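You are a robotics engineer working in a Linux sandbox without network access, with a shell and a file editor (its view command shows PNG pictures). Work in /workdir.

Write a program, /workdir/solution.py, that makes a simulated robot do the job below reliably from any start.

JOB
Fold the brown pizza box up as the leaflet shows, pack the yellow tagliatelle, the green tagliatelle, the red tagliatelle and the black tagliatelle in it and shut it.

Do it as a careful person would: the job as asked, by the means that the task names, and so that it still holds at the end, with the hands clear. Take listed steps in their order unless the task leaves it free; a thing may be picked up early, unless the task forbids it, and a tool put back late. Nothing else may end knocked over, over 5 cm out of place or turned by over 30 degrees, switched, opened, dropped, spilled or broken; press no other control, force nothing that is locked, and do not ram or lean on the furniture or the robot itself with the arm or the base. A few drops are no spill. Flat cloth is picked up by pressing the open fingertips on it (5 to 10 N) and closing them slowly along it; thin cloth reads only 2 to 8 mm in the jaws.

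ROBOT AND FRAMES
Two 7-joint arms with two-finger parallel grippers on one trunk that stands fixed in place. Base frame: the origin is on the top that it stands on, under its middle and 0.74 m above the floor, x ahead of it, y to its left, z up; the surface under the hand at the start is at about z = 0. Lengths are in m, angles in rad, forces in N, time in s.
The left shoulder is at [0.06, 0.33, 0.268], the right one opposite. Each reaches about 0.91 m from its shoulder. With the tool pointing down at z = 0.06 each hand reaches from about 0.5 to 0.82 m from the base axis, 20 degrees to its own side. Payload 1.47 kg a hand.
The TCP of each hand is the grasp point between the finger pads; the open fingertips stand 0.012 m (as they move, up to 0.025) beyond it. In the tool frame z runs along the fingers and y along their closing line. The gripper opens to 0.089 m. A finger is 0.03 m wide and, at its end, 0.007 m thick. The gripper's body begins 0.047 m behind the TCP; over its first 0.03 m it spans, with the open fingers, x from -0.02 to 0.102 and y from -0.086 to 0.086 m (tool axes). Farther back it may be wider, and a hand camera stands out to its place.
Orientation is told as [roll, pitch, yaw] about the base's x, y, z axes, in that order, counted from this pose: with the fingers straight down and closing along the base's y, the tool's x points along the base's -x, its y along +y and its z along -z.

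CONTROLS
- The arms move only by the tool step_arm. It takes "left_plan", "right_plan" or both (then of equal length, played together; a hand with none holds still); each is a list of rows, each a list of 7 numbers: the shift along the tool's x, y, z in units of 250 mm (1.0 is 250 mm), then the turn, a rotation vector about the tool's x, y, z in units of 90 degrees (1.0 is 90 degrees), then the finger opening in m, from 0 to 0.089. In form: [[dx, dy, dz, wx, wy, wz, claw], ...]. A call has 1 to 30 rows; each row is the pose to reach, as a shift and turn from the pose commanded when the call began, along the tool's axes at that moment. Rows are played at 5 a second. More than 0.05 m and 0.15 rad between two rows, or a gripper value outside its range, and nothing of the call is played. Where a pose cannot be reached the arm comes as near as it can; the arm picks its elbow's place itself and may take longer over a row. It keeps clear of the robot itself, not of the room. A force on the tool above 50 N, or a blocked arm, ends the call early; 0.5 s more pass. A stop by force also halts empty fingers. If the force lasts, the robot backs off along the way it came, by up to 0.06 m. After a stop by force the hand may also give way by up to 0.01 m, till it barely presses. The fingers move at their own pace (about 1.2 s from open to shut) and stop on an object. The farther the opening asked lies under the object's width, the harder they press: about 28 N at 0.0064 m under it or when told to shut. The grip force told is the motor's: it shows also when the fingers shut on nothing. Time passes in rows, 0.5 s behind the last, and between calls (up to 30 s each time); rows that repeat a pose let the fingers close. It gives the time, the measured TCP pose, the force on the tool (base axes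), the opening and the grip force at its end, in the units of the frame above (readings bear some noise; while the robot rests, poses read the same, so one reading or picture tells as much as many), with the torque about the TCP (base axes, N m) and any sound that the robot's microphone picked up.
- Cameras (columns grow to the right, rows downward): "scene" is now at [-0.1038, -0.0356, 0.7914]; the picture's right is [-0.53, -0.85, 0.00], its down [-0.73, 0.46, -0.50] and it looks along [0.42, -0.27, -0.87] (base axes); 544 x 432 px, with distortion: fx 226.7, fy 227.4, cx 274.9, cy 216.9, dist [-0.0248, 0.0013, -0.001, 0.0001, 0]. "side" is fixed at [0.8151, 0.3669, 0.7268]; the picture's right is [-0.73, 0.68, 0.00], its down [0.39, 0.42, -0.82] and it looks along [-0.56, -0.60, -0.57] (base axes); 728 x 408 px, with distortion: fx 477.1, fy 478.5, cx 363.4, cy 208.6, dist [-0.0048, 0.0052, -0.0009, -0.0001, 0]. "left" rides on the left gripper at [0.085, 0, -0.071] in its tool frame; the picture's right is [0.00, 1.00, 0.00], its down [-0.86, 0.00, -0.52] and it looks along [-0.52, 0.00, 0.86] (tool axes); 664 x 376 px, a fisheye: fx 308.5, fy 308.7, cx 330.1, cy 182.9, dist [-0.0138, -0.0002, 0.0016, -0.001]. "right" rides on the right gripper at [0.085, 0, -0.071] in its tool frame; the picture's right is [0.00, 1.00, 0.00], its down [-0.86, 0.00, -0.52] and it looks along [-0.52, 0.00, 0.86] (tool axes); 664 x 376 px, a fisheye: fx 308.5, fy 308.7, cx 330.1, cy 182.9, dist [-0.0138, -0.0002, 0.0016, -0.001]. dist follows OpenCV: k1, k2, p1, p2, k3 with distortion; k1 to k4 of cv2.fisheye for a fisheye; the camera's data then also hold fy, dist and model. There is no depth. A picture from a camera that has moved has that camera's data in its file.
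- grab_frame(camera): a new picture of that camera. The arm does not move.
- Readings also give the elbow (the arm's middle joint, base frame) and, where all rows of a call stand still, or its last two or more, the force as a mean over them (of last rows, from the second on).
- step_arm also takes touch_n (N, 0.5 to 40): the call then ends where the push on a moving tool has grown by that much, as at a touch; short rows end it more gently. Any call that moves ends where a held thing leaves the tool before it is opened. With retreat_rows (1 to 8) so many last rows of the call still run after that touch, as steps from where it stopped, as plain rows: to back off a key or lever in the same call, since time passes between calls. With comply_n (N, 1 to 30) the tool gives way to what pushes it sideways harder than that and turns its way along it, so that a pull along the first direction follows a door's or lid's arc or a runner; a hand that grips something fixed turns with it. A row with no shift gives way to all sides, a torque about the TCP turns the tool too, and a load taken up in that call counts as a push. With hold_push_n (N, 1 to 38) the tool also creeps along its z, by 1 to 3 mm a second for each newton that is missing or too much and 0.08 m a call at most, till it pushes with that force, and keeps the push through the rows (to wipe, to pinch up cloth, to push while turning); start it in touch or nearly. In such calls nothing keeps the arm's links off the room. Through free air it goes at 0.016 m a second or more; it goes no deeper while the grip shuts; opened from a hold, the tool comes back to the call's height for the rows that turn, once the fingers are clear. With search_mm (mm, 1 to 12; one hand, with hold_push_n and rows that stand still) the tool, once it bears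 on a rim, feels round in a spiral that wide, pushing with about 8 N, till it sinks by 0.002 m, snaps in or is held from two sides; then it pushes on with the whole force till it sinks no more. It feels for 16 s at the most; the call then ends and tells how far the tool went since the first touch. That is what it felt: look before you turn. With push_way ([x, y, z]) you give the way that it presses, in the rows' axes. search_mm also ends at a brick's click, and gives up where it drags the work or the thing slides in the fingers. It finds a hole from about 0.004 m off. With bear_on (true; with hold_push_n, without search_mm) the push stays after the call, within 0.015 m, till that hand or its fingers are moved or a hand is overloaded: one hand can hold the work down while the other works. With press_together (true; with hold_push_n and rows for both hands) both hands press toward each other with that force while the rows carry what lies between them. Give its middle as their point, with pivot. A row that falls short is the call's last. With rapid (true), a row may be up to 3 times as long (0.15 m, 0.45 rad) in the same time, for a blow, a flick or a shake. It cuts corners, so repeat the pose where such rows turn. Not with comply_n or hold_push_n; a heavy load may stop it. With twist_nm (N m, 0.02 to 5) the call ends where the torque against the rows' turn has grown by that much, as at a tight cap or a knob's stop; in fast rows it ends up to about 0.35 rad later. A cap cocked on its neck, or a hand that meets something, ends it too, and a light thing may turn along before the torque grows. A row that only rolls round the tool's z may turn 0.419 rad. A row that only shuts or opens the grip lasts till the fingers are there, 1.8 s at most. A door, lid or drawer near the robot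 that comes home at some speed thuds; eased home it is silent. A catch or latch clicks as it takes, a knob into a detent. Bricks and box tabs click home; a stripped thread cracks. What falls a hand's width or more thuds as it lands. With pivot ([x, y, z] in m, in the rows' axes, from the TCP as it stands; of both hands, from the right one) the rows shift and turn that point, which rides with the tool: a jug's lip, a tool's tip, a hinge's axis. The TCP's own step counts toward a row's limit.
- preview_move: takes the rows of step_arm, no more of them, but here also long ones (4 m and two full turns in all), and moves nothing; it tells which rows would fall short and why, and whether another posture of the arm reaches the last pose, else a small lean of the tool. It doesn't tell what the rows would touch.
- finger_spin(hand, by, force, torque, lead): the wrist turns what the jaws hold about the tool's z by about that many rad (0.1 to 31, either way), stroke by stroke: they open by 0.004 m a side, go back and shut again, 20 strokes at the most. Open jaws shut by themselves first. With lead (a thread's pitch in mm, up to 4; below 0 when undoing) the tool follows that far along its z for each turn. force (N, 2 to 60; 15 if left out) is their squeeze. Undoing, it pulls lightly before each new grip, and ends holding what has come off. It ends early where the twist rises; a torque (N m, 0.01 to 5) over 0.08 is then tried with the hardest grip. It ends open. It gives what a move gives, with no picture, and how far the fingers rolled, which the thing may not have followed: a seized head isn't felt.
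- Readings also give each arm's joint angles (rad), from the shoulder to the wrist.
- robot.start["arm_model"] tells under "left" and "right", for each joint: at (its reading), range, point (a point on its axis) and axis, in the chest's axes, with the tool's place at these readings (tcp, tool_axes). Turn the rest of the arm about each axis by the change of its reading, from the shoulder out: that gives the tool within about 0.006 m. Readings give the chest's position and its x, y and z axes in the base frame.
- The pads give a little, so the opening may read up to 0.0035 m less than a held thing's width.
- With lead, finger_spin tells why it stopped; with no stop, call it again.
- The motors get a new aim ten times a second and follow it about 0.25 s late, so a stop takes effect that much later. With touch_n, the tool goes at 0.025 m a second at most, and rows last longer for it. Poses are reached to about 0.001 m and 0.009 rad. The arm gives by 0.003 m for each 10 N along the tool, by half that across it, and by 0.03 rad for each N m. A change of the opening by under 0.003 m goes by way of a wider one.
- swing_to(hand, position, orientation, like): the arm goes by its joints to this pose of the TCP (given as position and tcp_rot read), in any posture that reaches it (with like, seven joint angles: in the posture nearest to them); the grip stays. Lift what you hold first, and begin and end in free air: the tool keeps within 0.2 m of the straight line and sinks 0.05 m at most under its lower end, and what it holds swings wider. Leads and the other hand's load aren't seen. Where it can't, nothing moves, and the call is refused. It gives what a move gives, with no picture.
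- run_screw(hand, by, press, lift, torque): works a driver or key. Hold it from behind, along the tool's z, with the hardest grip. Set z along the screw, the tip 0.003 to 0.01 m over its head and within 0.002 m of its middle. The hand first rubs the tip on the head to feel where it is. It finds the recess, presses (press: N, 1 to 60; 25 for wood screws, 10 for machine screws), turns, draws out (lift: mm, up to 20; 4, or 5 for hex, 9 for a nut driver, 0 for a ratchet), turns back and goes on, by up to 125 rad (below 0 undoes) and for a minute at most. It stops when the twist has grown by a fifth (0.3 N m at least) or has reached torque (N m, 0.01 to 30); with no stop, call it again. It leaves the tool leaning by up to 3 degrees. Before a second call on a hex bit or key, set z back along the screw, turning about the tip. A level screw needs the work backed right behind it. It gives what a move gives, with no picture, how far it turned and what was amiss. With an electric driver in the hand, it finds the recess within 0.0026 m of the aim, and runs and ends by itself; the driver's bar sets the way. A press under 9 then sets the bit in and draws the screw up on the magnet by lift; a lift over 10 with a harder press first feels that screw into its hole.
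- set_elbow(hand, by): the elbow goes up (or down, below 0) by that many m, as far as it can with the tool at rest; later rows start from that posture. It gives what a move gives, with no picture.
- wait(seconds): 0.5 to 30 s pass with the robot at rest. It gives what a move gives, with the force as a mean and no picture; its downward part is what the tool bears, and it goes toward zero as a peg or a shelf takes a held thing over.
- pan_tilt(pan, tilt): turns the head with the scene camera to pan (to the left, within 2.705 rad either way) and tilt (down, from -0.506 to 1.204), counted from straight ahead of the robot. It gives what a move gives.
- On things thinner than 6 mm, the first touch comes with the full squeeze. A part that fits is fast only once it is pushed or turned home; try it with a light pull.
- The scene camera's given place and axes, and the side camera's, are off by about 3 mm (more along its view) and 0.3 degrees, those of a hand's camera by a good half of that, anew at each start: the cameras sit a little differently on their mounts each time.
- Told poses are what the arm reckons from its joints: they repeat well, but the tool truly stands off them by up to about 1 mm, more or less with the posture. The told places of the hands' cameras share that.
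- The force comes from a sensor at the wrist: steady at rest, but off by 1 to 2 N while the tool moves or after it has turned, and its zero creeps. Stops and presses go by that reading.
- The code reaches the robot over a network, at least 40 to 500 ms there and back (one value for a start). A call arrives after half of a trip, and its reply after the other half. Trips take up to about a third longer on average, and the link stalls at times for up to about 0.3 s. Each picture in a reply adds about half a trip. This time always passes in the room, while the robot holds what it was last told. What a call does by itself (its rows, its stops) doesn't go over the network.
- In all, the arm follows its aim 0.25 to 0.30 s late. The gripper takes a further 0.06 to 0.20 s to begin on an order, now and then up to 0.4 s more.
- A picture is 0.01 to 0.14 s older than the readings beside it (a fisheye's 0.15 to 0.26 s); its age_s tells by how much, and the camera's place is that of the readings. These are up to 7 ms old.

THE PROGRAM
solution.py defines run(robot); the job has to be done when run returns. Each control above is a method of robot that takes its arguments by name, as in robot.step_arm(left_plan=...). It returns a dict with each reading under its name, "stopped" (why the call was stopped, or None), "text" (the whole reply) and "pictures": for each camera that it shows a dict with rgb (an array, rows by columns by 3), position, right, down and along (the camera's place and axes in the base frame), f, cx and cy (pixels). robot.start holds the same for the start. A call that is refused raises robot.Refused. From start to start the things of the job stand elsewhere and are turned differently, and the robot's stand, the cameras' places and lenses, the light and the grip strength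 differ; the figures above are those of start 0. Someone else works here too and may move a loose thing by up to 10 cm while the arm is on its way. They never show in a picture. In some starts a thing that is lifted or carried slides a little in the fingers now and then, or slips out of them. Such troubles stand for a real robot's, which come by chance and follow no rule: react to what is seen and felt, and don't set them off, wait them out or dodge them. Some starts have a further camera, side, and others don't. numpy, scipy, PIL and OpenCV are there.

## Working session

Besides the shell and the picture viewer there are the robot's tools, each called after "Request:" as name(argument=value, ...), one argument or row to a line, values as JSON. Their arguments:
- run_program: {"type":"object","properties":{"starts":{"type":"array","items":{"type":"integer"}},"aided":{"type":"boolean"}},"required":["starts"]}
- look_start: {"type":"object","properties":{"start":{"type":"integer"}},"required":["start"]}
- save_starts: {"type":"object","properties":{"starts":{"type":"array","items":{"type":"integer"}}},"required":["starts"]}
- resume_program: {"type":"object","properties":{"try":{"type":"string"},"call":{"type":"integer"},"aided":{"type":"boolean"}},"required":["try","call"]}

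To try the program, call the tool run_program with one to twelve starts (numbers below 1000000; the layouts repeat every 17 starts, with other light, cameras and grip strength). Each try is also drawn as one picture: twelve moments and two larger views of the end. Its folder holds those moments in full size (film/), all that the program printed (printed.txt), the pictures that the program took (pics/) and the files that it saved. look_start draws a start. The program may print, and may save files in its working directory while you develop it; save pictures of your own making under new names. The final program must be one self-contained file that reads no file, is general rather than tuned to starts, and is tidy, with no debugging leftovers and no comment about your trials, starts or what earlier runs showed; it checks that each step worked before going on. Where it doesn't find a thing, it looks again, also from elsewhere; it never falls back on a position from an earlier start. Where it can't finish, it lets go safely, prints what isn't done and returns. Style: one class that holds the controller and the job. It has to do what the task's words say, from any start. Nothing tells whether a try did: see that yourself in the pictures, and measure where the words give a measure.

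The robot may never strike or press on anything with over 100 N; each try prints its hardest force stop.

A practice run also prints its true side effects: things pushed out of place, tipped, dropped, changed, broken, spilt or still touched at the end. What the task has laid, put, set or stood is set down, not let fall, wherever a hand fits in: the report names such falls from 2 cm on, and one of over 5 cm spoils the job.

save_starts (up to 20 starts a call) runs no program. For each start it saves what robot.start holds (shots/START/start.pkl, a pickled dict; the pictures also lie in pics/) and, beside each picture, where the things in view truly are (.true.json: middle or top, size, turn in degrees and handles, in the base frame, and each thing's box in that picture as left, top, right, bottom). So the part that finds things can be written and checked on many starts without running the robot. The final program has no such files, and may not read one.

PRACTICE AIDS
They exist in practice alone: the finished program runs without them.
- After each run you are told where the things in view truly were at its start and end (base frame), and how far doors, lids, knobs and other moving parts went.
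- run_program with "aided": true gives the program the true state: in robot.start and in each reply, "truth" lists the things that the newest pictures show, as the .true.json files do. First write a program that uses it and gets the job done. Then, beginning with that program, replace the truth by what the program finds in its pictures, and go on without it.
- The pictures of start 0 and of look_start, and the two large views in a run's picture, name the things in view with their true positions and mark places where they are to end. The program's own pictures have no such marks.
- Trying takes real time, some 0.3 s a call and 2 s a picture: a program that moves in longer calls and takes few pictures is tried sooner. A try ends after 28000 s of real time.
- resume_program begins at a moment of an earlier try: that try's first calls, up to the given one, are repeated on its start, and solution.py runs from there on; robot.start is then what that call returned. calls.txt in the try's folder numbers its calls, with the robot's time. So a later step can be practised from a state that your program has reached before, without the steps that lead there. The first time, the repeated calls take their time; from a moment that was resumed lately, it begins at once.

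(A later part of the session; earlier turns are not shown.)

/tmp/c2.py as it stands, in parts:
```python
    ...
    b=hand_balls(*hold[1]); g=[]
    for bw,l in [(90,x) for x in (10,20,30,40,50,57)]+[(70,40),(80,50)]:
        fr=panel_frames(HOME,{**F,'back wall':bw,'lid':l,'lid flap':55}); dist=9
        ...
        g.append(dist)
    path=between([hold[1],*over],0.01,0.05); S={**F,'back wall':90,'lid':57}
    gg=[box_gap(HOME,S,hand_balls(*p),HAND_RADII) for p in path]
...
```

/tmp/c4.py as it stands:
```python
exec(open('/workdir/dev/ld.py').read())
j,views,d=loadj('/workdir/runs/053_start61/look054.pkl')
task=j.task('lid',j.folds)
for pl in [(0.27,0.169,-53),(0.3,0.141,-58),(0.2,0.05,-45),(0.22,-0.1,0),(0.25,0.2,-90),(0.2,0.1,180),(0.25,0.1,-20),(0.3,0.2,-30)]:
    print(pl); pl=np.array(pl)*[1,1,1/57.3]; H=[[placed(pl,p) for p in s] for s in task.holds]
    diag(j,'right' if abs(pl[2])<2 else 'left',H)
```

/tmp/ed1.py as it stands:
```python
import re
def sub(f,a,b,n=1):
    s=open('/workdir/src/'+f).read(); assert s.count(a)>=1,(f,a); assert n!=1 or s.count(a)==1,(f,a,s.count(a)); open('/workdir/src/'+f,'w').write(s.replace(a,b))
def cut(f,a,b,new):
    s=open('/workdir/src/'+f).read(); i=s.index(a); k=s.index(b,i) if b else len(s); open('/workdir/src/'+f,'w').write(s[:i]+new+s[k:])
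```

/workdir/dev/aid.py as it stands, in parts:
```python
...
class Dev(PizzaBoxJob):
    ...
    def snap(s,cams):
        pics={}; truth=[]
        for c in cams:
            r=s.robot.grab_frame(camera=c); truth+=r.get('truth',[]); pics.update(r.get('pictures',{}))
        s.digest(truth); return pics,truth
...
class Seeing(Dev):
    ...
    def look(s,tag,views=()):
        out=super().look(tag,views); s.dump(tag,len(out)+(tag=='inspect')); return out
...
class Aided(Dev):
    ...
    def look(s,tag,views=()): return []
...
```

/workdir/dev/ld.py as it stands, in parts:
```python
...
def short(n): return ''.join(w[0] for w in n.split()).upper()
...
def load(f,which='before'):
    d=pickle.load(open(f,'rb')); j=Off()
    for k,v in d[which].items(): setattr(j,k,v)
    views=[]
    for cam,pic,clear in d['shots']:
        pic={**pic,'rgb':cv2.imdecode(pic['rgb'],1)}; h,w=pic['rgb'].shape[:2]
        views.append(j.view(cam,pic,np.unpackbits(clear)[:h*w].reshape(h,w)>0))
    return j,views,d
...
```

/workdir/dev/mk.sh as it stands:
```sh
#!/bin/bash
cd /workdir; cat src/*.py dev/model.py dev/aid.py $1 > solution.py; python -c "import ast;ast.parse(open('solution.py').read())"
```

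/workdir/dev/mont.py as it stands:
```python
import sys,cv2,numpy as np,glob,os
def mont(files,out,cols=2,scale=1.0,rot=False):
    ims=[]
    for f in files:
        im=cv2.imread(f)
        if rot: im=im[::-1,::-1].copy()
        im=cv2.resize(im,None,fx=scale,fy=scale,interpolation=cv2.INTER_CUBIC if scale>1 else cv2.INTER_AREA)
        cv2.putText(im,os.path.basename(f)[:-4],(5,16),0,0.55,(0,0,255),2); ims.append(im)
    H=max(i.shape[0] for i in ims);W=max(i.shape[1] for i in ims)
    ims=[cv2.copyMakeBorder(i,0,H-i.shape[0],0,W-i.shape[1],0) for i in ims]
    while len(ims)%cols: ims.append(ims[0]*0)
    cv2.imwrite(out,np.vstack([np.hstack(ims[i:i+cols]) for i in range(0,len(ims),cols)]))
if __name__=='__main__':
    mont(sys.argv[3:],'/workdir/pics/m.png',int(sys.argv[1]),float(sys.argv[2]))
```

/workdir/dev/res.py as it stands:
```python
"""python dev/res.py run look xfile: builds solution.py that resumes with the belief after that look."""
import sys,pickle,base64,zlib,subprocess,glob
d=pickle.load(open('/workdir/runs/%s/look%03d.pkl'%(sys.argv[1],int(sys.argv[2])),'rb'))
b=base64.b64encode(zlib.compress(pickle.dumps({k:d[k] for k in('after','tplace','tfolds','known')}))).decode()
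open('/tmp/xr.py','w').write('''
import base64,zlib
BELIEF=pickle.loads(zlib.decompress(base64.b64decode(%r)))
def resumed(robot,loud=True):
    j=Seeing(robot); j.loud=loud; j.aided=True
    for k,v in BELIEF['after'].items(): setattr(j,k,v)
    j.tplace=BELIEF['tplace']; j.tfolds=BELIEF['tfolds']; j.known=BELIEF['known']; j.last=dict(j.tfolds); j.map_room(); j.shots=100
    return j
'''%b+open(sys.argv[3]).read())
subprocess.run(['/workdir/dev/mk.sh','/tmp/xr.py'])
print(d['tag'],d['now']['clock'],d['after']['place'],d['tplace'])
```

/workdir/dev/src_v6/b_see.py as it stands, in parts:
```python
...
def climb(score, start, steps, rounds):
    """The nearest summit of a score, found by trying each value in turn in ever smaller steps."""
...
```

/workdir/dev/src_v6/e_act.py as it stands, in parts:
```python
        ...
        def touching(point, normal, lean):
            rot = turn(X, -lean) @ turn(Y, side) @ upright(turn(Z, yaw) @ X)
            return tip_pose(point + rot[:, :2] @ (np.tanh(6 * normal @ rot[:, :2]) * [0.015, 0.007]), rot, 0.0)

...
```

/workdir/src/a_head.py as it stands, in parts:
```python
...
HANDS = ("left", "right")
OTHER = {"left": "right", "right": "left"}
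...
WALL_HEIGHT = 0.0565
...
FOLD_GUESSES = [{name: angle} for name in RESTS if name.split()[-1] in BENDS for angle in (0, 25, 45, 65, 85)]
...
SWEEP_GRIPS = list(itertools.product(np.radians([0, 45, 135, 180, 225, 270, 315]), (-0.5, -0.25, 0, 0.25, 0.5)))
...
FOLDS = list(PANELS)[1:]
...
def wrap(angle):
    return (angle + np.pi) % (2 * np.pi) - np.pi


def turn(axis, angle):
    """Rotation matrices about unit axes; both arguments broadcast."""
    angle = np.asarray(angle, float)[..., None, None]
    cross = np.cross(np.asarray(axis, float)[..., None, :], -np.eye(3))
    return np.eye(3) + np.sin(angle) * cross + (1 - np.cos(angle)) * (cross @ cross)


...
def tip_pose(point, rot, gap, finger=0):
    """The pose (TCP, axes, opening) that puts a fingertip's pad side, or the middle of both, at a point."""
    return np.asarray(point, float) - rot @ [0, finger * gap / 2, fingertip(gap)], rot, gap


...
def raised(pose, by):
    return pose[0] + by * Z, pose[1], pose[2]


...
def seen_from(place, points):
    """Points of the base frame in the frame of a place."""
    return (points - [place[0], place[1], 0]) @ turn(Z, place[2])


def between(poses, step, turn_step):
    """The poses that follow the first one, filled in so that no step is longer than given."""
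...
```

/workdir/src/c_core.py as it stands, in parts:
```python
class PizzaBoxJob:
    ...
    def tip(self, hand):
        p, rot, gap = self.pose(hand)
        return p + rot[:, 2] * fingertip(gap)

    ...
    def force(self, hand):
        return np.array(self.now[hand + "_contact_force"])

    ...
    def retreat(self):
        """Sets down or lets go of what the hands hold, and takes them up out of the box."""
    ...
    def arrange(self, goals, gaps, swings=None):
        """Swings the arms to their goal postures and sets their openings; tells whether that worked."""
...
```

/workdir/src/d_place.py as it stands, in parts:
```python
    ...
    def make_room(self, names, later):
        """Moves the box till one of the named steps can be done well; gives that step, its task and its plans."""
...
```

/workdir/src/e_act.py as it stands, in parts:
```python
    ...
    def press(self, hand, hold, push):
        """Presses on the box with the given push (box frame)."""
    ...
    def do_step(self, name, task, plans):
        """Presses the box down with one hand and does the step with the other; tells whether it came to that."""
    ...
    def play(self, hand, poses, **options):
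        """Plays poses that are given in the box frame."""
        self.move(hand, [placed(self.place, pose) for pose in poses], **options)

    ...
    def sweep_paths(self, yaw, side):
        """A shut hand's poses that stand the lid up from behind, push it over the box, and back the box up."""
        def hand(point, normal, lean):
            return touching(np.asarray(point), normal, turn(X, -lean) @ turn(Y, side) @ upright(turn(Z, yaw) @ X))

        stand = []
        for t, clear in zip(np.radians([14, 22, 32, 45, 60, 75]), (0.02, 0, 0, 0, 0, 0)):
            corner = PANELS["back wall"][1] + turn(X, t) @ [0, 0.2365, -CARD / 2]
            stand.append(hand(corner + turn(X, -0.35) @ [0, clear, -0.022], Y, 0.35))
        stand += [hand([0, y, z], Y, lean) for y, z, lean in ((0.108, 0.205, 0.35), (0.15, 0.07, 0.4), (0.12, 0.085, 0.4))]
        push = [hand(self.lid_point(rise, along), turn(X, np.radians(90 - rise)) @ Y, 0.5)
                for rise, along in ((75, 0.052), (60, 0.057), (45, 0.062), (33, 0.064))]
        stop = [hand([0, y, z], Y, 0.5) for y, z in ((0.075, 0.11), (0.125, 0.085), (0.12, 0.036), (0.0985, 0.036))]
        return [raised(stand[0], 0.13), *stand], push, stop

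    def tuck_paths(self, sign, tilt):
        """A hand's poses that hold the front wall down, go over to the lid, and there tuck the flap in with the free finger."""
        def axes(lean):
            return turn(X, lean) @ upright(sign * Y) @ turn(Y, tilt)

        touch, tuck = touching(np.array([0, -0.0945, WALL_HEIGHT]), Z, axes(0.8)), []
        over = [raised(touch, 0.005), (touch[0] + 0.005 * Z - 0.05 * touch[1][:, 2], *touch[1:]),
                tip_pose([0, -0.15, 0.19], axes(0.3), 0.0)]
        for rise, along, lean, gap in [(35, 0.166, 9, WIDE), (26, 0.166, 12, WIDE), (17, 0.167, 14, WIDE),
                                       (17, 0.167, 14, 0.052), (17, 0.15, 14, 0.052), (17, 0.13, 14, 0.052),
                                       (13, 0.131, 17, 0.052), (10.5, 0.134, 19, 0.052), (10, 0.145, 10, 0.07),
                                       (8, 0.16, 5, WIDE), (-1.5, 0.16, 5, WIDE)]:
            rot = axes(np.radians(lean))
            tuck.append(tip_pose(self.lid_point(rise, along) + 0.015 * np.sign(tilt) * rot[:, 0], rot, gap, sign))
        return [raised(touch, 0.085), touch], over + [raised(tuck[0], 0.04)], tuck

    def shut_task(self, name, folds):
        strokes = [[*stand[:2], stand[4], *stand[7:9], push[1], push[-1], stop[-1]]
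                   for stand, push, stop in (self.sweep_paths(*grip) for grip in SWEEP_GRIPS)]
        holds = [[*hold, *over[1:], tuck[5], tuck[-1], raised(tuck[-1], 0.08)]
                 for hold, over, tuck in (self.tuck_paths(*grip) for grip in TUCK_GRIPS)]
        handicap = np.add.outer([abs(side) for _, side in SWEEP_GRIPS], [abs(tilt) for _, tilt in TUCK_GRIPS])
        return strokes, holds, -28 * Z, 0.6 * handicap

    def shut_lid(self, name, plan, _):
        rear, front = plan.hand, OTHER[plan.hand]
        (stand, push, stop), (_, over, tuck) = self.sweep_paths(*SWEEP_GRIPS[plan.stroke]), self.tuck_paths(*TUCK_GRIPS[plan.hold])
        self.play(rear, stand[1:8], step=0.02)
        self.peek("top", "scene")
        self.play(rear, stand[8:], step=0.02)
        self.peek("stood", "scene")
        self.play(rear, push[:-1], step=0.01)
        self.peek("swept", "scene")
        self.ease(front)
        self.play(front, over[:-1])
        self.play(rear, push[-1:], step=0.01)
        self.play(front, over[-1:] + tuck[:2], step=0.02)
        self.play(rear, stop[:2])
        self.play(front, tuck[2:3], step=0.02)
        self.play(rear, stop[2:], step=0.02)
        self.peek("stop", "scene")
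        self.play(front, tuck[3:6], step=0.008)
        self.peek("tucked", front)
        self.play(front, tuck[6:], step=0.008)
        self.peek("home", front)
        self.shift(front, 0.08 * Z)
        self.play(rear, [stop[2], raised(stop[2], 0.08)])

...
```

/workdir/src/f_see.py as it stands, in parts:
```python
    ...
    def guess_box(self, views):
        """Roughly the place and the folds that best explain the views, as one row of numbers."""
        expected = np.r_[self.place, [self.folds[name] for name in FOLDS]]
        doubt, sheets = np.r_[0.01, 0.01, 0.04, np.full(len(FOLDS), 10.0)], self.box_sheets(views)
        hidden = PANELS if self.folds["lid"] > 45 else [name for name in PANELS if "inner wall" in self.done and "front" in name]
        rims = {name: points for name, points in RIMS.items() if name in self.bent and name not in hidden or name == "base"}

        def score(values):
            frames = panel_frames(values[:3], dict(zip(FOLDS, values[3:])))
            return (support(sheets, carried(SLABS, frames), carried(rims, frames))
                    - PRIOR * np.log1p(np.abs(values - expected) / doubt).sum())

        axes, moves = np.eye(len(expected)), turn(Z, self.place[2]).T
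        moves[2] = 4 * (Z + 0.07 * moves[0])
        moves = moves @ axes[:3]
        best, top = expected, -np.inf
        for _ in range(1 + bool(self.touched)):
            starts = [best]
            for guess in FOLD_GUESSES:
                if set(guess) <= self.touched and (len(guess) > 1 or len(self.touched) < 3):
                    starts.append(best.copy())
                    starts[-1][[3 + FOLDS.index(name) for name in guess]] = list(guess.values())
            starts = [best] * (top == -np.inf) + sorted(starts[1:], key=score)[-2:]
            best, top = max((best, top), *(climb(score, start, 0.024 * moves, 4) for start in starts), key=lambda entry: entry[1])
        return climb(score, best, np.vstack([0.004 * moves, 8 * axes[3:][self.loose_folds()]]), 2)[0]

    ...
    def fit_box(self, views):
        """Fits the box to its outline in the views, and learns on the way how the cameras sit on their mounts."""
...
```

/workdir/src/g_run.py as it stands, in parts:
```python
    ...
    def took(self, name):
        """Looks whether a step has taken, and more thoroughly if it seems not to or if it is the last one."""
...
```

```bash
cd /workdir; cat > /tmp/e4.py <<'EOF'
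exec(open('/tmp/ed1.py').read())
f='e_act.py'
cut(f,'        touch, tuck = touching(','        for rise, along, lean, gap in [(35','''        touch, tuck = touching(np.array([0, -0.094, WALL_HEIGHT]), Z, axes(0.38)), []
        away = [raised(touch, 0.006), tip_pose([0, -0.135, 0.185], axes(0.25), 0.0)]
''')
sub(f,'return [raised(touch, 0.085), touch], over + [raised(tuck[0], 0.04)], tuck','return [raised(touch, 0.085), touch], [*away, raised(tuck[0], 0.04)], tuck')
sub(f,'[[*hold, *over[1:], tuck[5], tuck[-1], raised(tuck[-1], 0.08)]','[[*hold, *over[1:], tuck[2], tuck[5], tuck[-1], raised(tuck[-1], 0.08)]')
sub(f,'((75, 0.052), (60, 0.057), (45, 0.062), (33, 0.064))]','((75, 0.052), (62, 0.057), (50, 0.061), (42, 0.062), (33, 0.063))]')
sub(f,'self.play(rear, push[:-1], step=0.01)','self.play(rear, push[:3], step=0.01)')
sub(f,'self.play(rear, push[-1:], step=0.01)','self.play(rear, push[3:], step=0.01)')
EOF
python /tmp/e4.py; sed -i 's/(10,20,30,40,50,57)\]+\[(70,40),(80,50)\]/(20,30,35,40,45)]+[(70,40),(80,50)]/; s/S={\*\*F,.back wall.:90,.lid.:57}/S={**F,"back wall":90,"lid":40}/; s/path=between(\[hold\[1\],\*over\]/path=between([hold[1],*over[:2]]/' /tmp/c2.py; python /tmp/c2.py | cut -c1-200;  python /tmp/c4.py
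```

```text
(1, -0.5) [82. 50. 31. 13. -5. 97. 20.] [ 9. 18. 39. 55.]
(1, -0.25) [85. 48. 30. 12. -5. 98. 19.] [ 9. 21. 43. 56.]
(1, 0) [85. 48. 30. 12. -5. 98. 19.] [ 9. 22. 43. 56.]
(1, 0.25) [85. 48. 30. 12. -5. 98. 19.] [ 9. 21. 43. 56.]
(1, 0.5) [82. 50. 31. 13. -5. 97. 20.] [ 9. 18. 39. 55.]
053_start61 before lid 961.0 [  0.27    0.169 -52.837] [(np.float64(1.77), 'left', [0.0, 0.5], (1, 0)), (np.float64(1.82), 'left', [3.93, 0.25], (1, 0)), (np.float64(1.86), 'left', [4.71, 0.5], (1, 0)
053_start64 before lid 685.8 [  0.3     0.141 302.404] [(np.float64(1.2), 'left', [4.71, 0.25], (1, 0)), (np.float64(1.26), 'left', [3.93, 0.0], (1, 0)), (np.float64(1.33), 'left', [0.0, 0.0], (1, 0))
053_start63 after 671.9 [  0.198   0.091 -35.322] [(np.float64(3.32), 'left', [4.71, 0.5], (-1, 0.25)), (np.float64(3.58), 'left', [3.93, 0.5], (-1, 0.25)), (np.float64(3.65), 'left', [4.71, 0.5], (-1
(0.27, 0.169, -53)
  right able 10 ik 209 142 clear [103  96 105 113 105 105 104 106] room 102 conv 92 all 32 viol [23  0  0  6  8  2 12]
(0.3, 0.141, -58)
  right able 10 ik 221 154 clear [118 111 121 128 118 117 117 125] room 98 conv 91 all 29 viol [29  1  3  6 15  2 15]
(0.2, 0.05, -45)
  right able 6 ik 95 50 clear [38 33 39 45 38 44 42 45] room 23 conv 27 all 10 viol [ 8  1  0  8 14  1  6]
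(0.22, -0.1, 0)
  right able 7 ik 128 54 clear [48 51 43 53 53 53 53 53] room 27 conv 50 all 19 viol [ 0  0  0 12 11  0  8]
(0.25, 0.2, -90)
  right able 4 ik 89 61 clear [27 17 27 46 29 44 42 48] room 40 conv 50 all 8 viol [9 0 2 0 3 1 9]
(0.2, 0.1, 180)
  left able 5 ik 108 47 clear [18 22 17 26 26 28 30 25] room 18 conv 44 all 6 viol [ 0  0  0 11 14  3  6]
(0.25, 0.1, -20)
  right able 10 ik 251 157 clear [142 134 143 147 137 140 130 145] room 96 conv 102 all 52 viol [29  0  0  7 25  0 10]
(0.3, 0.2, -30)
  right able 10 ik 225 168 clear [139 129 144 147 141 138 137 145] room 125 conv 114 all 61 viol [35  0  0  0  4  0  4]
```

```bash
cd /workdir; sed -i 's/(50, 0.061), (42/(53, 0.06), (42/' src/e_act.py; cat > dev/x7.py <<'EOF'
def run(robot):
    j=resumed(robot,False); j.look('resume'); j.tries['lid']=0
    name,task,plans=j.make_room(['lid'],())
    try:
        while not j.do_step(name,task,plans): name,task,plans=j.make_room(['lid'],())
        print('took',j.took(name))
    except Hitch as h: print(h); j.retreat()
    j.snap(('scene',)); print({short(k):round(v) for k,v in j.tfolds.items()})
EOF
python dev/res.py 053_start61 54 dev/x7.py; grep -n -E "^ *[0-9]+.* 96[01]\.[0-9]" runs/053_start61/calls.txt | cut -c1-100 | head; grep -n -E " 68[56]\.[0-9]" runs/053_start64/calls.txt | cut -c1-100
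```

```text
before lid 961.0 [ 0.26950729  0.16921833 -0.92211898] [ 0.269       0.169      -0.92006265]
647:647 961.0 s swing_to
648:648 961.1 s grab_frame
649:649 961.4 s grab_frame
650:650 961.7 s grab_frame
474:474 685.8 s swing_to
475:475 685.9 s grab_frame
476:476 686.1 s grab_frame
477:477 686.3 s grab_frame
```

Request:
resume_program(
  try="053_start61",
  call=647,
  aided=true,
)

```text
start 61: the program crashed; ended at 1015 s after 38 calls; force stops 0; side effects: none; picture: runs/055_start61/film.png
truly, at the start (base frame, m): brown pizza box middle [0.079, -0.16, 0.002], turned 2.0 degrees; yellow tagliatelle middle [0.482, -0.532, 0.014], turned 88.0 degrees; brown pizza box inside top [0.079, -0.158, 0.003], turned 2.0 degrees; green tagliatelle middle [0.559, -0.646, 0.014], turned 33.0 degrees; red tagliatelle middle [0.177, -0.478, 0.026], turned 171.0 degrees; black tagliatelle middle [0.179, -0.566, 0.026], turned -149.0 degrees; leaflet middle [0.457, -0.112, 0.133], turned -94.0 degrees; brown pizza box right back ear middle [0.193, -0.033, 0.002], turned to 0.0 degrees (shut 90.0, open 0.0); pasta board middle [0.128, -0.524, 0.006], turned -89.0 degrees; brown pizza box right side middle [0.197, -0.156, 0.002], turned to 0.0 degrees (shut 90.0, open 0.0); brown pizza box right lid wing middle [0.178, 0.089, 0.002], turned to 0.0 degrees (shut 90.0, open 0.0); brown pizza box right front ear middle [0.201, -0.278, 0.002], turned to -0.0 degrees (shut 90.0, open 0.0)
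truly, at the end (base frame, m): brown pizza box middle [0.26, 0.162, 0.002], turned -53.0 degrees; yellow tagliatelle middle [0.322, 0.16, 0.017], turned 118.0 degrees; brown pizza box inside top [0.261, 0.163, 0.003], turned -53.0 degrees; green tagliatelle middle [0.275, 0.226, 0.017], turned 116.0 degrees; red tagliatelle middle [0.264, 0.116, 0.017], turned -69.0 degrees; black tagliatelle middle [0.216, 0.178, 0.017], turned -84.0 degrees; brown pizza box inner wall middle [0.143, 0.073, 0.046], turned to 61.7 degrees (shut 90.0, open 0.0); brown pizza box left front ear middle [0.143, 0.153, 0.03], turned to 80.5 degrees (shut 90.0, open 0.0); brown pizza box right back ear middle [0.375, 0.17, 0.029], turned to 83.1 degrees (shut 90.0, open 0.0); brown pizza box back wall middle [0.358, 0.236, 0.003], turned to 2.3 degrees (shut 90.0, open 0.0); brown pizza box right front ear middle [0.221, 0.053, 0.029], turned to 83.6 degrees (shut 90.0, open 0.0); brown pizza box wall top middle [0.14, 0.071, 0.018], turned to 26.4 degrees (shut 90.0, open 0.0); brown pizza box left back ear middle [0.299, 0.272, 0.03], turned to 80.8 degrees (shut 90.0, open 0.0); brown pizza box front wall middle [0.162, 0.088, 0.009], turned to 15.6 degrees (shut 90.0, open 0.0); brown pizza box lid middle [0.451, 0.307, 0.018], turned to 7.1 degrees (shut 90.0, open 0.0); brown pizza box right lid wing middle [0.503, 0.238, 0.04], turned to 89.9 degrees (shut 90.0, open 0.0)
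truly, parts that move: brown pizza box right back ear turns from 90 (shut) to 0 (open) degrees: 0 at the start, -27.8 to 162.3 on the way, 83.1 at the end; brown pizza box right side turns from 90 (shut) to 0 (open) degrees: 0 at the start, 0 to 148.1 on the way, 87.2 at the end; brown pizza box right lid wing turns from 90 (shut) to 0 (open) degrees: 0 at the start, -0.1 to 152.8 on the way, 89.9 at the end; brown pizza box right front ear turns from 90 (shut) to 0 (open) degrees: -0 at the start, -27.8 to 162.2 on the way, 83.6 at the end; brown pizza box back wall turns from 90 (shut) to 0 (open) degrees: -0 at the start, -3.5 to 65.5 on the way, 2.3 at the end; brown pizza box front wall turns from 90 (shut) to 0 (open) degrees: -0 at the start, -0.1 to 90.4 on the way, 15.6 at the end; brown pizza box lid turns from 90 (shut) to 0 (open) degrees: 0 at the start, -0.2 to 28.8 on the way, 7.1 at the end; brown pizza box wall top turns from 90 (shut) to 0 (open) degrees: -0 at the start, -0 to 79.7 on the way, 26.4 at the end
Traceback (most recent call last):
  File "solution.py", line 2104, in run
    print('took',j.took(name))
                 ~~~~~~^^^^^^
  File "solution.py", line 1931, in took
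    self.look("after")
    ~~~~~~~~~^^^^^^^^^
  File "solution.py", line 2064, in look
    out=super().look(tag,views); s.dump(tag,len(out)+(tag=='inspect')); return out
  File "solution.py", line 1804, in look
    self.fit_box(views)
    ~~~~~~~~~~~~^^^^^^^
  File "solution.py", line 2049, in fit_box
    before=s.belief(); sd=super().fit_box(views); s.sd=sd*[1000,1000,57.3]; s.before=before; return sd
                          ~~~~~~~~~~~~~~~^^^^^^^
  File "solution.py", line 1890, in fit_box
    values, loose = self.guess_box(views), self.loose_folds()
                    ~~~~~~~~~~~~~~^^^^^^^
  File "solution.py", line 1877, in guess_box
    starts = [best] * (top == -np.inf) + sorted(starts[1:], key=score)[-2:]
             ~~~~~~~^~~~~~~~~~~~~~~~~~
TypeError: can't multiply sequence by non-int of type 'numpy.bool'
```

```bash
cd /workdir; cat runs/055_start61/trace.txt | cut -c1-170; cat runs/055_start61/calls.txt | tail -42 | cut -c1-90 | grep -v grab
```

```text
966 !  look 100 resume FW=51 WT=36 IW=69 L=7 LF=1 RS=87 RFE=85 LS=83 LFE=81   BAD FW 90/51 WT 81/36 IW 99/69 L -7/7 LF 66/1
966 here lid 1.57
974 STEP lid 1.57 left 4 [ 0.    -0.097  0.082]
974 !  look 101 before lid   ERR [-4.3  4.  -0.7] BAD FW 90/51 WT 81/36 IW 99/69 LF 66/1
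982 press right [ 0.4 -1.3 26.6] [  4.251   3.676 -11.233]
988   top FW=57 IW=86 BW=2 RS=90 RFE=95 RBE=83 LS=90 LFE=92 F 
992   stood  F 
994   swept  F 
1005   stop FW=52 IW=69 RFE=85 LFE=85 F 
1007   tucked LS=87 F [ 0.  0. -0.]
1011   home FW=-0 WT=27 IW=72 RFE=84 LFE=80 F [ 1. -1.  7.]
644 959.4 s step_arm
645 961.3 s step_arm
646 964.3 s swing_to
647 966.4 s swing_to
651 970.3 s swing_to
652 973.9 s swing_to
656 976.1 s step_arm
657 977.2 s step_arm
658 978.1 s step_arm
659 979.0 s step_arm
660 979.9 s step_arm
661 980.8 s step_arm
662 981.7 s step_arm
663 988.0 s step_arm
665 991.7 s step_arm
667 994.0 s step_arm
669 995.1 s step_arm
670 996.8 s step_arm
671 998.3 s step_arm
672 1000.4 s step_arm
673 1002.0 s step_arm
674 1003.0 s step_arm
675 1004.8 s step_arm
677 1007.4 s step_arm
679 1011.1 s step_arm
681 1012.6 s step_arm
682 1014.0 s step_arm
```

View /workdir/runs/055_start61/film.png

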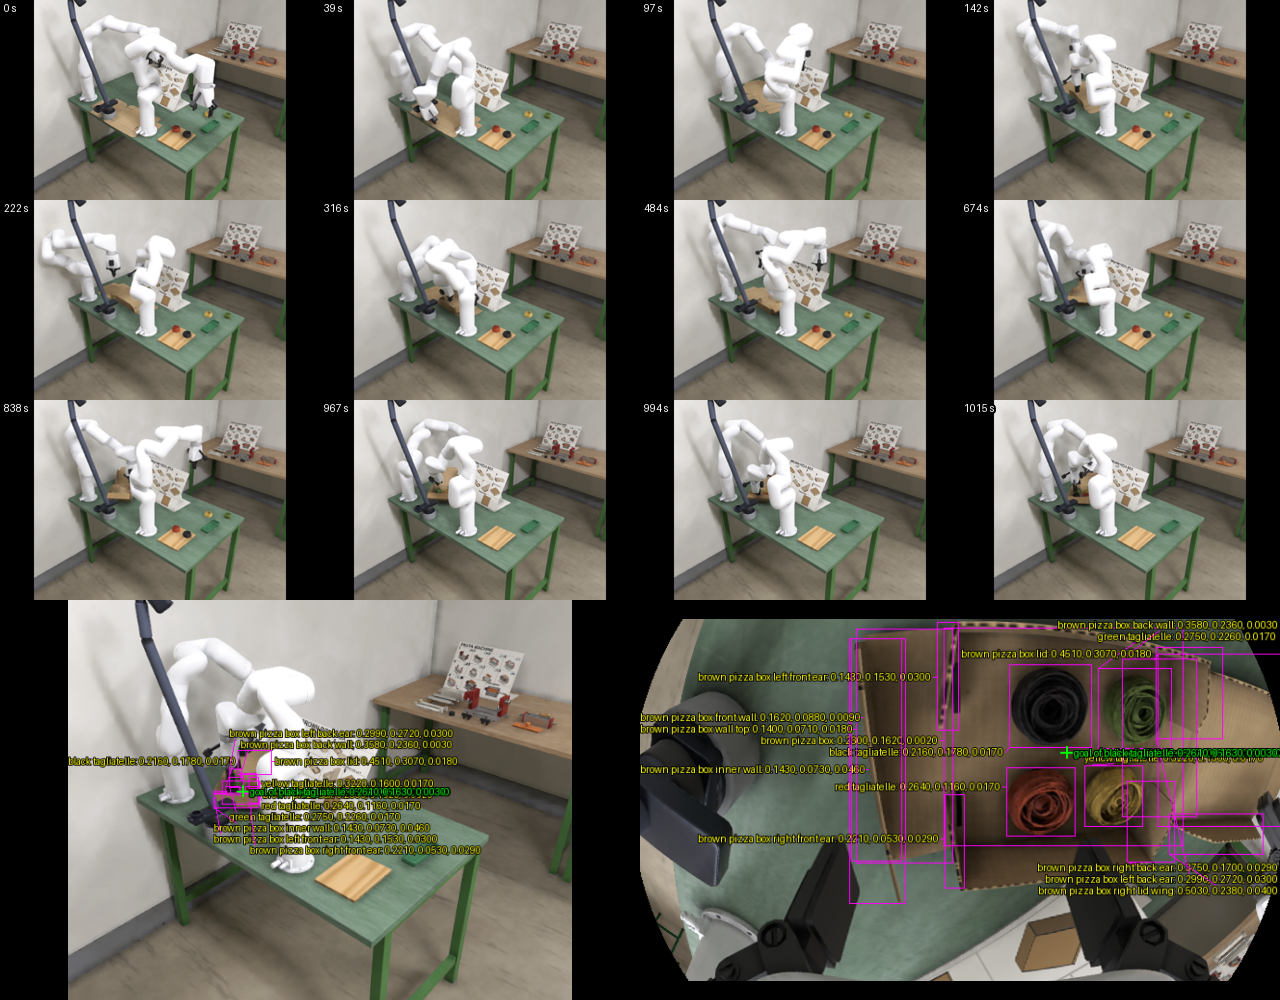

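```bash
cd /workdir; cat > /tmp/e5.py <<'EOF'
exec(open('/tmp/ed1.py').read())
f='f_see.py'
cut(f,'        best, top = expected, -np.inf','        return climb(score, best, np.vstack','''
        def guesses(values):
            rows = []
            for guess in FOLD_GUESSES:
                if set(guess) <= self.touched and (len(guess) > 1 or len(self.touched) < 3):
                    rows.append(values.copy())
                    rows[-1][[3 + FOLDS.index(name) for name in guess]] = list(guess.values())
            return sorted(rows, key=score)

        best, top = max((climb(score, start, 0.024 * moves, 4) for start in [expected, *guesses(expected)[-2:]]),
                        key=lambda entry: entry[1])
        best = max([best, *guesses(best)[-1:]], key=score)
''')
sub(f,'''        best, top = max((climb(score, start, 0.024 * moves, 4) for start in [expected, *guesses(expected)[-2:]]),
                        key=lambda entry: entry[1])
''','''        best = max((climb(score, start, 0.024 * moves, 4)[0] for start in [expected, *guesses(expected)[-2:]]), key=score)
''')
EOF
python /tmp/e5.py; cat > /tmp/c5.py <<'EOF'
exec(open('/workdir/dev/ld.py').read())
import time
for run,ns in(('053_start61',range(48,76,2)),('053_start64',range(36,66,2)),('053_start63',range(41,62,3))):
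    for n in ns:
        try: j,views,d=load('/workdir/runs/%s/look%03d.pkl'%(run,n))
        except FileNotFoundError: continue
        old=d['after']['place']; t=time.time(); j.fit_box(views); T=d['tplace']; tf=d['tfolds']
        e=lambda p:np.r_[seen_from(T,p*[1,1,0])[:2]*1000,np.degrees(wrap(p[2]-T[2]))].round()
        print(run[-2:],n,d['tag'][:8],e(old),e(j.place),'BW %.0f/%.0f L %.0f/%.0f'%(j.folds['back wall'],tf['back wall'],j.folds['lid'],tf['lid']),'%.1fs'%(time.time()-t))
EOF
python /tmp/c5.py; python dev/res.py 053_start64 43 dev/x7.py
```

```text
61 48 before p [0. 1. 0.] [-0.  0.  0.] BW 28/24 L -6/-2 0.3s
61 50 before p [-0.  2.  0.] [-0.  1.  0.] BW 18/24 L 5/-2 0.3s
61 52 before p [-0.  2.  0.] [-0.  1. -0.] BW 19/24 L 4/-2 0.3s
61 54 before l [ 0.  1. -0.] [ 0. -1.  0.] BW 20/24 L 3/-2 0.3s
61 56 before s [-1. 12. -0.] [-1.  2. -0.] BW 56/31 L 0/41 0.5s
61 58 before l [-1.  4. -0.] [-0.  1. -0.] BW 32/31 L 41/41 0.5s
61 60 before s [-0. 16. -0.] [-0.  1. -0.] BW 31/31 L 41/41 0.5s
61 62 before l [-2. 12.  0.] [-2.  4. -0.] BW 36/31 L 36/41 0.5s
61 64 before s [-2. 22. -0.] [-2. 33. -0.] BW 67/25 L -4/41 0.6s
61 66 before s [-3.  1.  0.] [-3.  0.  0.] BW 26/25 L 43/41 0.5s
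61 68 before s [-3.  3.  1.] [-3. -0.  0.] BW 88/25 L 94/41 0.5s
61 70 before l [  3. 100.  -3.] [ 2. 54. -4.] BW 40/25 L 51/55 0.5s
61 72 moved [ 1. 62. -2.] [2. 4. 0.] BW 22/25 L 44/41 0.5s
61 74 before l [ 7. 13. -9.] [ 4.  7. -5.] BW 66/25 L -6/41 0.6s
64 36 packed [-0.  3.  0.] [-1.  3.  0.] BW 22/24 L 1/4 0.3s
64 38 packed [-0.  4.  0.] [-0.  4.  0.] BW 24/24 L -0/-2 0.3s
64 40 packed [-0.  4.  0.] [-0.  4.  0.] BW 23/24 L 1/-2 0.3s
64 42 packed [0. 3. 1.] [-0.  3.  0.] BW 22/24 L 2/-2 0.3s
64 44 after [-0. -0.  0.] [-0. -0.  0.] BW 88/85 L 72/70 0.4s
64 46 before l [-1.  3.  1.] [-0.  3.  1.] BW 51/49 L 54/51 0.5s
64 48 inspect [-1.  4.  0.] [-1.  3. -0.] BW 54/52 L 51/53 0.6s
64 50 inspect [ -4. -21.  -5.] [ 1.  3. -0.] BW 65/52 L 56/59 0.6s
64 52 before l [-1.  2.  0.] [-1.  2.  0.] BW 53/52 L 54/53 0.4s
64 54 before l [-2.  2.  0.] [-1.  2.  0.] BW 53/52 L 54/53 0.4s
63 41 before s [-0.  2. -0.] [-0.  2. -0.] BW 0/-0 L 0/0 0.2s
63 44 after [ 0.  1. -0.] [ 0.  1. -0.] BW 16/22 L 8/5 0.5s
63 47 before p [-1.  3. -1.] [-1.  2. -0.] BW 22/23 L 1/5 0.3s
63 50 before p [-0.  4. -1.] [-0.  3. -0.] BW 20/23 L 3/-3 0.3s
63 53 packed [-1.  4. -0.] [-1.  4. -0.] BW 25/23 L -3/-3 0.3s
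63 56 before l [-0. 24. -1.] [-0. 22. -1.] BW 26/23 L -1/-3 0.3s
63 59 inspect [ -1. 187.   2.] [ -3. 167.   0.] BW 88/0 L 83/32 0.5s
before lid 685.8 [0.29975684 0.14139958 5.27755937] [ 0.297       0.139      -1.00109821]
```

Request:
resume_program(
  try="053_start64",
  call=474,
  aided=true,
)

```text
start 64: the program ran to its end; ended at 739 s after 46 calls; force stops 0; side effects: none; picture: runs/056_start64/film.png
truly, at the start (base frame, m): brown pizza box middle [0.196, -0.169, 0.002], turned -6.0 degrees; yellow tagliatelle middle [0.465, -0.525, 0.014], turned 112.0 degrees; brown pizza box inside top [0.196, -0.167, 0.003], turned -6.0 degrees; green tagliatelle middle [0.524, -0.661, 0.014], turned -14.0 degrees; red tagliatelle middle [0.187, -0.447, 0.026], turned -177.0 degrees; black tagliatelle middle [0.207, -0.533, 0.026], turned -137.0 degrees; leaflet middle [0.465, -0.191, 0.133], turned -86.0 degrees; brown pizza box right back ear middle [0.326, -0.06, 0.002], turned to 0.0 degrees (shut 90.0, open 0.0); brown pizza box right lid wing middle [0.329, 0.063, 0.002], turned to 0.0 degrees (shut 90.0, open 0.0); brown pizza box right side middle [0.313, -0.181, 0.002], turned to 0.0 degrees (shut 90.0, open 0.0); pasta board middle [0.148, -0.501, 0.006], turned -77.0 degrees; brown pizza box back wall middle [0.209, -0.046, 0.002], turned to -0.0 degrees (shut 90.0, open 0.0); brown pizza box lid middle [0.222, 0.071, 0.002], turned to 0.0 degrees (shut 90.0, open 0.0); brown pizza box right front ear middle [0.3, -0.303, 0.002], turned to -0.0 degrees (shut 90.0, open 0.0); crumb tray middle [0.37, -0.62, 0.01], turned -3.0 degrees; brown pizza box lid flap middle [0.234, 0.184, 0.002], turned to 0.0 degrees (shut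 90.0, open 0.0)
truly, at the end (base frame, m): brown pizza box middle [0.232, 0.102, 0.002], turned -58.0 degrees; yellow tagliatelle middle [0.29, 0.091, 0.017], turned -106.0 degrees; brown pizza box inside top [0.234, 0.103, 0.003], turned -58.0 degrees; green tagliatelle middle [0.247, 0.159, 0.017], turned 112.0 degrees; red tagliatelle middle [0.228, 0.053, 0.017], turned -88.0 degrees; black tagliatelle middle [0.185, 0.118, 0.017], turned -78.0 degrees; brown pizza box lid flap middle [0.408, 0.211, 0.206], turned to 67.8 degrees (shut 90.0, open 0.0); brown pizza box lid middle [0.388, 0.199, 0.107], turned to 40.5 degrees (shut 90.0, open 0.0); brown pizza box right lid wing middle [0.419, 0.115, 0.119], turned to 87.5 degrees (shut 90.0, open 0.0); brown pizza box left lid wing middle [0.327, 0.263, 0.119], turned to 90.3 degrees (shut 90.0, open 0.0); brown pizza box wall top middle [0.153, 0.053, 0.055], turned to 78.2 degrees (shut 90.0, open 0.0); brown pizza box inner wall middle [0.156, 0.055, 0.03], turned to 100.9 degrees (shut 90.0, open 0.0); brown pizza box front wall middle [0.15, 0.051, 0.028], turned to 89.6 degrees (shut 90.0, open 0.0); brown pizza box right front ear middle [0.186, -0.001, 0.029], turned to 89.8 degrees (shut 90.0, open 0.0); brown pizza box left front ear middle [0.12, 0.106, 0.029], turned to 89.6 degrees (shut 90.0, open 0.0); brown pizza box right side middle [0.281, 0.024, 0.028], turned to 88.6 degrees (shut 90.0, open 0.0)
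truly, parts that move: brown pizza box right back ear turns from 90 (shut) to 0 (open) degrees: 0 at the start, -27.9 to 159.2 on the way, 81.9 at the end; brown pizza box right lid wing turns from 90 (shut) to 0 (open) degrees: 0 at the start, 0 to 152.6 on the way, 87.5 at the end; brown pizza box right side turns from 90 (shut) to 0 (open) degrees: 0 at the start, 0 to 146.7 on the way, 88.6 at the end; brown pizza box back wall turns from 90 (shut) to 0 (open) degrees: -0 at the start, -0.2 to 71.4 on the way, 27 at the end; brown pizza box lid turns from 90 (shut) to 0 (open) degrees: 0 at the start, -2.4 to 79.3 on the way, 40.5 at the end; brown pizza box right front ear turns from 90 (shut) to 0 (open) degrees: -0 at the start, -27.9 to 163.2 on the way, 89.8 at the end; brown pizza box lid flap turns from 90 (shut) to 0 (open) degrees: 0 at the start, 0 to 112.6 on the way, 67.8 at the end; brown pizza box inner wall turns from 90 (shut) to 0 (open) degrees: -0 at the start, -0 to 124.1 on the way, 100.9 at the end
took False
{'B': 0, 'FW': 90, 'WT': 78, 'IW': 101, 'BW': 27, 'L': 40, 'LF': 68, 'RS': 89, 'RFE': 90, 'RBE': 82, 'RLW': 88, 'LS': 89, 'LFE': 90, 'LBE': 83, 'LLW': 90}
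```

```bash
cd /workdir; cat runs/056_start64/trace.txt | cut -c1-170; ls runs/056_start64/pics | tail -30 | grep png | tr '\n' ' '; cat dev/at.py
```

```text
686 !  look 100 resume   ERR [-0.2  3.6 -0.3] 
686 here lid 1.2
692 STEP lid 1.2 left 28 [ 0.    -0.097  0.082]
692  look 101 before lid    
698 press right [-0.6 -2.5 25.9] [  1.783   2.857 -14.626]
704   top L=7 F 
707   stood BW=28 L=79 F 
710   swept BW=67 L=58 LBE=107 F 
720   stop BW=26 L=49 LBE=83 LLW=90 F 
722   tucked RLW=88 F [-1.  0.  2.]
726   home  F [-1. -0.  1.]
728 !  look 102 after LF=68 moved [-44.4 -26.5  -1.7] ERR [-1.  26.7 -0.9] BAD BW 55/27 L 30/48
732 lookout [0.117 0.035 0.   ] right 0 0.35
737 lookout [0.426 0.22  0.   ] left 0 0.52
737 !  look 103 inspect L=40  ERR [ 1.2 19.  -0.7] BAD BW 37/27 L 32/40
538_scene.png 540_scene.png 542_scene.png 550_scene.png 552_right.png 554_right.png 557_scene.png 558_left.png 559_right.png 561_right.png 564_left.png 565_scene.png 566_left.png 567_right.png 568_scene.png """python dev/at.py run time [camera] [n]: the pictures that a try took from that time on."""
import sys,glob,pickle,re,os
run,t=sys.argv[1],float(sys.argv[2]); cam=sys.argv[3] if len(sys.argv)>3 else ''; n=int(sys.argv[4]) if len(sys.argv)>4 else 1
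calls=[l.split() for l in open('/workdir/runs/%s/calls.txt'%run) if re.match(r'\d+ ',l)]
times=[float(c[1]) for c in calls if c[3]=='grab_frame']
pics=sorted((p for p in glob.glob('/workdir/runs/%s/pics/*.png'%run) if not os.path.basename(p).startswith('000')),key=lambda p:int(os.path.basename(p).split('_')[0]))
times=times[-len(pics):]
print(' '.join([p for p,tt in zip(pics,times) if tt>=t-0.6 and cam in p][:n]))
```

```bash
cd /workdir; P=runs/056_start64/pics; python dev/mont.py 3 1 $P/538_scene.png $P/540_scene.png $P/542_scene.png; ls runs/056_start64/film; tail -32 runs/056_start64/calls.txt | head -16 | tr '\n' ';'
```

```text
00_0s.png
01_42s.png
02_87s.png
03_124s.png
04_185s.png
05_259s.png
06_362s.png
07_503s.png
08_686s.png
09_707s.png
10_728s.png
11_739s.png
489 704.5 s step_arm;490 704.6 s grab_frame;491 707.3 s step_arm;492 707.4 s grab_frame;493 709.5 s step_arm;494 709.6 s grab_frame;495 710.5 s step_arm;496 712.1 s step_arm;497 713.5 s step_arm;498 715.5 s step_arm;499 716.9 s step_arm;500 717.9 s step_arm;501 719.5 s step_arm;502 719.6 s grab_frame;503 722.1 s step_arm;504 722.2 s grab_frame;
```

View /workdir/pics/m.png

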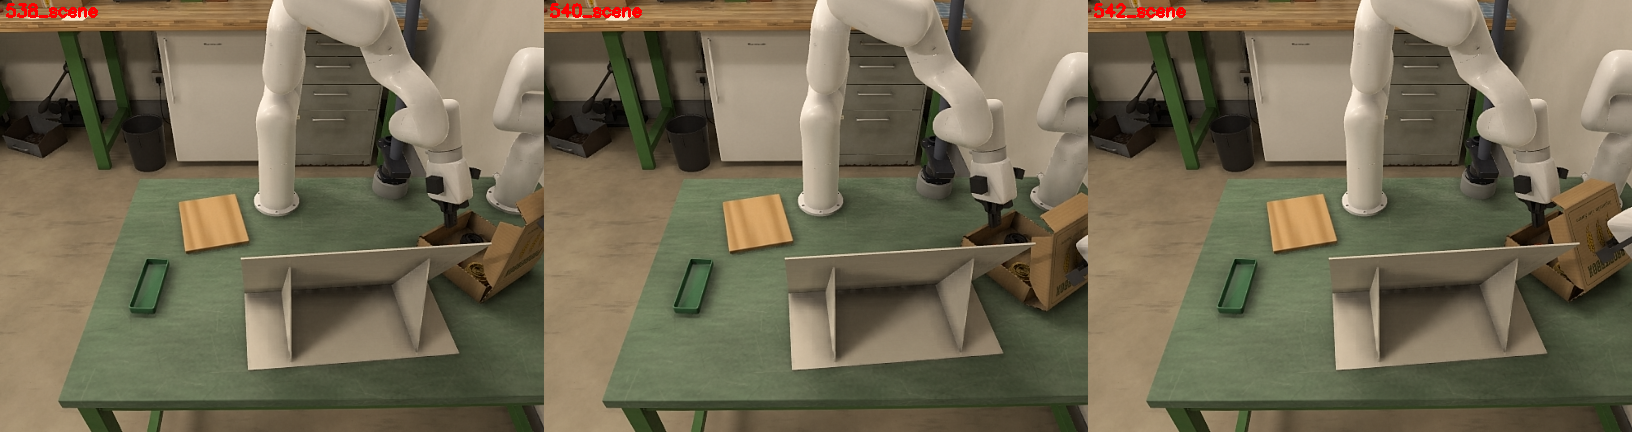

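```bash
cd /workdir; cat > dev/x8.py <<'EOF'
def run(robot):
    j=resumed(robot,False); j.look('resume'); j.tries['lid']=0
    name,task,plans=j.make_room(['lid'],()); plan=plans[0]; rear,front=plan.hand,OTHER[plan.hand]
    j.arrange(plan.goals,{h:0.0 for h in HANDS}); j.look('before'); j.press(front,task.holds[plan.hold],task.push)
    stand,push,stop=j.sweep_paths(*SWEEP_GRIPS[plan.stroke])
    def rep():
        d=s_fresh(j); print((1000*seen_from(j.tplace,j.tip(rear))[1:]).round(),(j.force(rear)@turn(Z,j.place[2]))[1:].round(),d)
    for p in stand[1:7]+between(stand[6:],0.04,1)+push[:3]:
        j.play(rear,[p],step=0.02); rep()
def s_fresh(j):
    _,tr=j.snap(('scene','right')); return {short(t['name'][16:]):round(t['now']) for t in tr if t['name'][16:] in('lid','back wall')}
EOF
python dev/res.py 053_start64 43 dev/x8.py
```

```text
before lid 685.8 [0.29975684 0.14139958 5.27755937] [ 0.297       0.139      -1.00109821]
```

Request:
resume_program(
  try="053_start64",
  call=474,
  aided=true,
)

```text
start 64: the program ran to its end; ended at 722 s after 62 calls; force stops 0; side effects: tasting box inner is still touched; tasting box lid is still touched; tasting box roll is still touched; picture: runs/057_start64/film.png
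truly, at the start (base frame, m): brown pizza box middle [0.196, -0.169, 0.002], turned -6.0 degrees; yellow tagliatelle middle [0.465, -0.525, 0.014], turned 112.0 degrees; brown pizza box inside top [0.196, -0.167, 0.003], turned -6.0 degrees; green tagliatelle middle [0.524, -0.661, 0.014], turned -14.0 degrees; red tagliatelle middle [0.187, -0.447, 0.026], turned -177.0 degrees; black tagliatelle middle [0.207, -0.533, 0.026], turned -137.0 degrees; leaflet middle [0.465, -0.191, 0.133], turned -86.0 degrees; brown pizza box right back ear middle [0.326, -0.06, 0.002], turned to 0.0 degrees (shut 90.0, open 0.0); brown pizza box right lid wing middle [0.329, 0.063, 0.002], turned to 0.0 degrees (shut 90.0, open 0.0); brown pizza box right side middle [0.313, -0.181, 0.002], turned to 0.0 degrees (shut 90.0, open 0.0); pasta board middle [0.148, -0.501, 0.006], turned -77.0 degrees; brown pizza box back wall middle [0.209, -0.046, 0.002], turned to -0.0 degrees (shut 90.0, open 0.0); brown pizza box lid middle [0.222, 0.071, 0.002], turned to 0.0 degrees (shut 90.0, open 0.0); brown pizza box right front ear middle [0.3, -0.303, 0.002], turned to -0.0 degrees (shut 90.0, open 0.0); crumb tray middle [0.37, -0.62, 0.01], turned -3.0 degrees; brown pizza box lid flap middle [0.234, 0.184, 0.002], turned to 0.0 degrees (shut 90.0, open 0.0)
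truly, at the end (base frame, m): brown pizza box middle [0.294, 0.137, 0.004], turned -58.0 degrees; yellow tagliatelle middle [0.349, 0.126, 0.02], turned -105.0 degrees; brown pizza box inside top [0.295, 0.138, 0.005], turned -58.0 degrees; green tagliatelle middle [0.306, 0.193, 0.02], turned 113.0 degrees; red tagliatelle middle [0.288, 0.087, 0.018], turned -87.0 degrees; black tagliatelle middle [0.244, 0.151, 0.018], turned -77.0 degrees; brown pizza box wall top middle [0.214, 0.087, 0.055], turned to 78.5 degrees (shut 90.0, open 0.0); brown pizza box lid middle [0.346, 0.171, 0.129], turned to 57.4 degrees (shut 90.0, open 0.0); brown pizza box inner wall middle [0.218, 0.089, 0.03], turned to 100.6 degrees (shut 90.0, open 0.0); brown pizza box front wall middle [0.212, 0.085, 0.028], turned to 90.5 degrees (shut 90.0, open 0.0); brown pizza box left front ear middle [0.181, 0.14, 0.029], turned to 90.1 degrees (shut 90.0, open 0.0); brown pizza box right front ear middle [0.248, 0.034, 0.029], turned to 90.1 degrees (shut 90.0, open 0.0); brown pizza box left lid wing middle [0.284, 0.234, 0.12], turned to 91.2 degrees (shut 90.0, open 0.0); brown pizza box back wall middle [0.383, 0.194, 0.03], turned to 67.2 degrees (shut 90.0, open 0.0); brown pizza box right lid wing middle [0.377, 0.086, 0.12], turned to 88.0 degrees (shut 90.0, open 0.0); brown pizza box left back ear middle [0.328, 0.236, 0.032], turned to 111.3 degrees (shut 90.0, open 0.0)
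truly, parts that move: brown pizza box right back ear turns from 90 (shut) to 0 (open) degrees: 0 at the start, 0 to 0 on the way, 0 at the end; brown pizza box right lid wing turns from 90 (shut) to 0 (open) degrees: 0 at the start, 0 to 90 on the way, 88 at the end; brown pizza box right side turns from 90 (shut) to 0 (open) degrees: 0 at the start, 0 to 88.9 on the way, 88.8 at the end; brown pizza box back wall turns from 90 (shut) to 0 (open) degrees: -0 at the start, -0 to 67.2 on the way, 67.2 at the end; brown pizza box lid turns from 90 (shut) to 0 (open) degrees: 0 at the start, -2.4 to 75.4 on the way, 57.4 at the end; brown pizza box right front ear turns from 90 (shut) to 0 (open) degrees: -0 at the start, -0 to 90.1 on the way, 90.1 at the end; brown pizza box lid flap turns from 90 (shut) to 0 (open) degrees: 0 at the start, 0 to 78.7 on the way, 65.3 at the end; brown pizza box wall top turns from 90 (shut) to 0 (open) degrees: 78.8 at the start, 78.5 to 78.8 on the way, 78.5 at the end
[350.  29.] [2. 0.] {'L': -2}
[321.  68.] [4. 1.] {'L': 4}
[302. 104.] [2. 0.] {'L': 1}
[269. 146.] [2. 0.] {'L': 1}
[221. 184.] [ 2. -0.] {'L': 3}
[164. 208.] [2. 0.] {'L': 5}
[142. 206.] [2. 0.] {'L': 6}
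[121. 204.] [2. 0.] {'L': 7}
[133. 176.] [ 3. 11.] {'L': 14}
[142. 138.] [2. 4.] {'L': 75}
[152. 103.] [2. 1.] {'L': 72, 'BW': 25}
[163.  69.] [2. 0.] {'L': 67, 'BW': 26}
[132.  84.] [3. 0.] {'L': 73, 'BW': 34}
[ 98. 105.] [4. 0.] {'L': 61, 'BW': 60}
[ 88. 106.] [9. 2.] {'L': 58, 'BW': 66}
[ 84. 108.] [18.  7.] {'L': 58, 'BW': 67}
```

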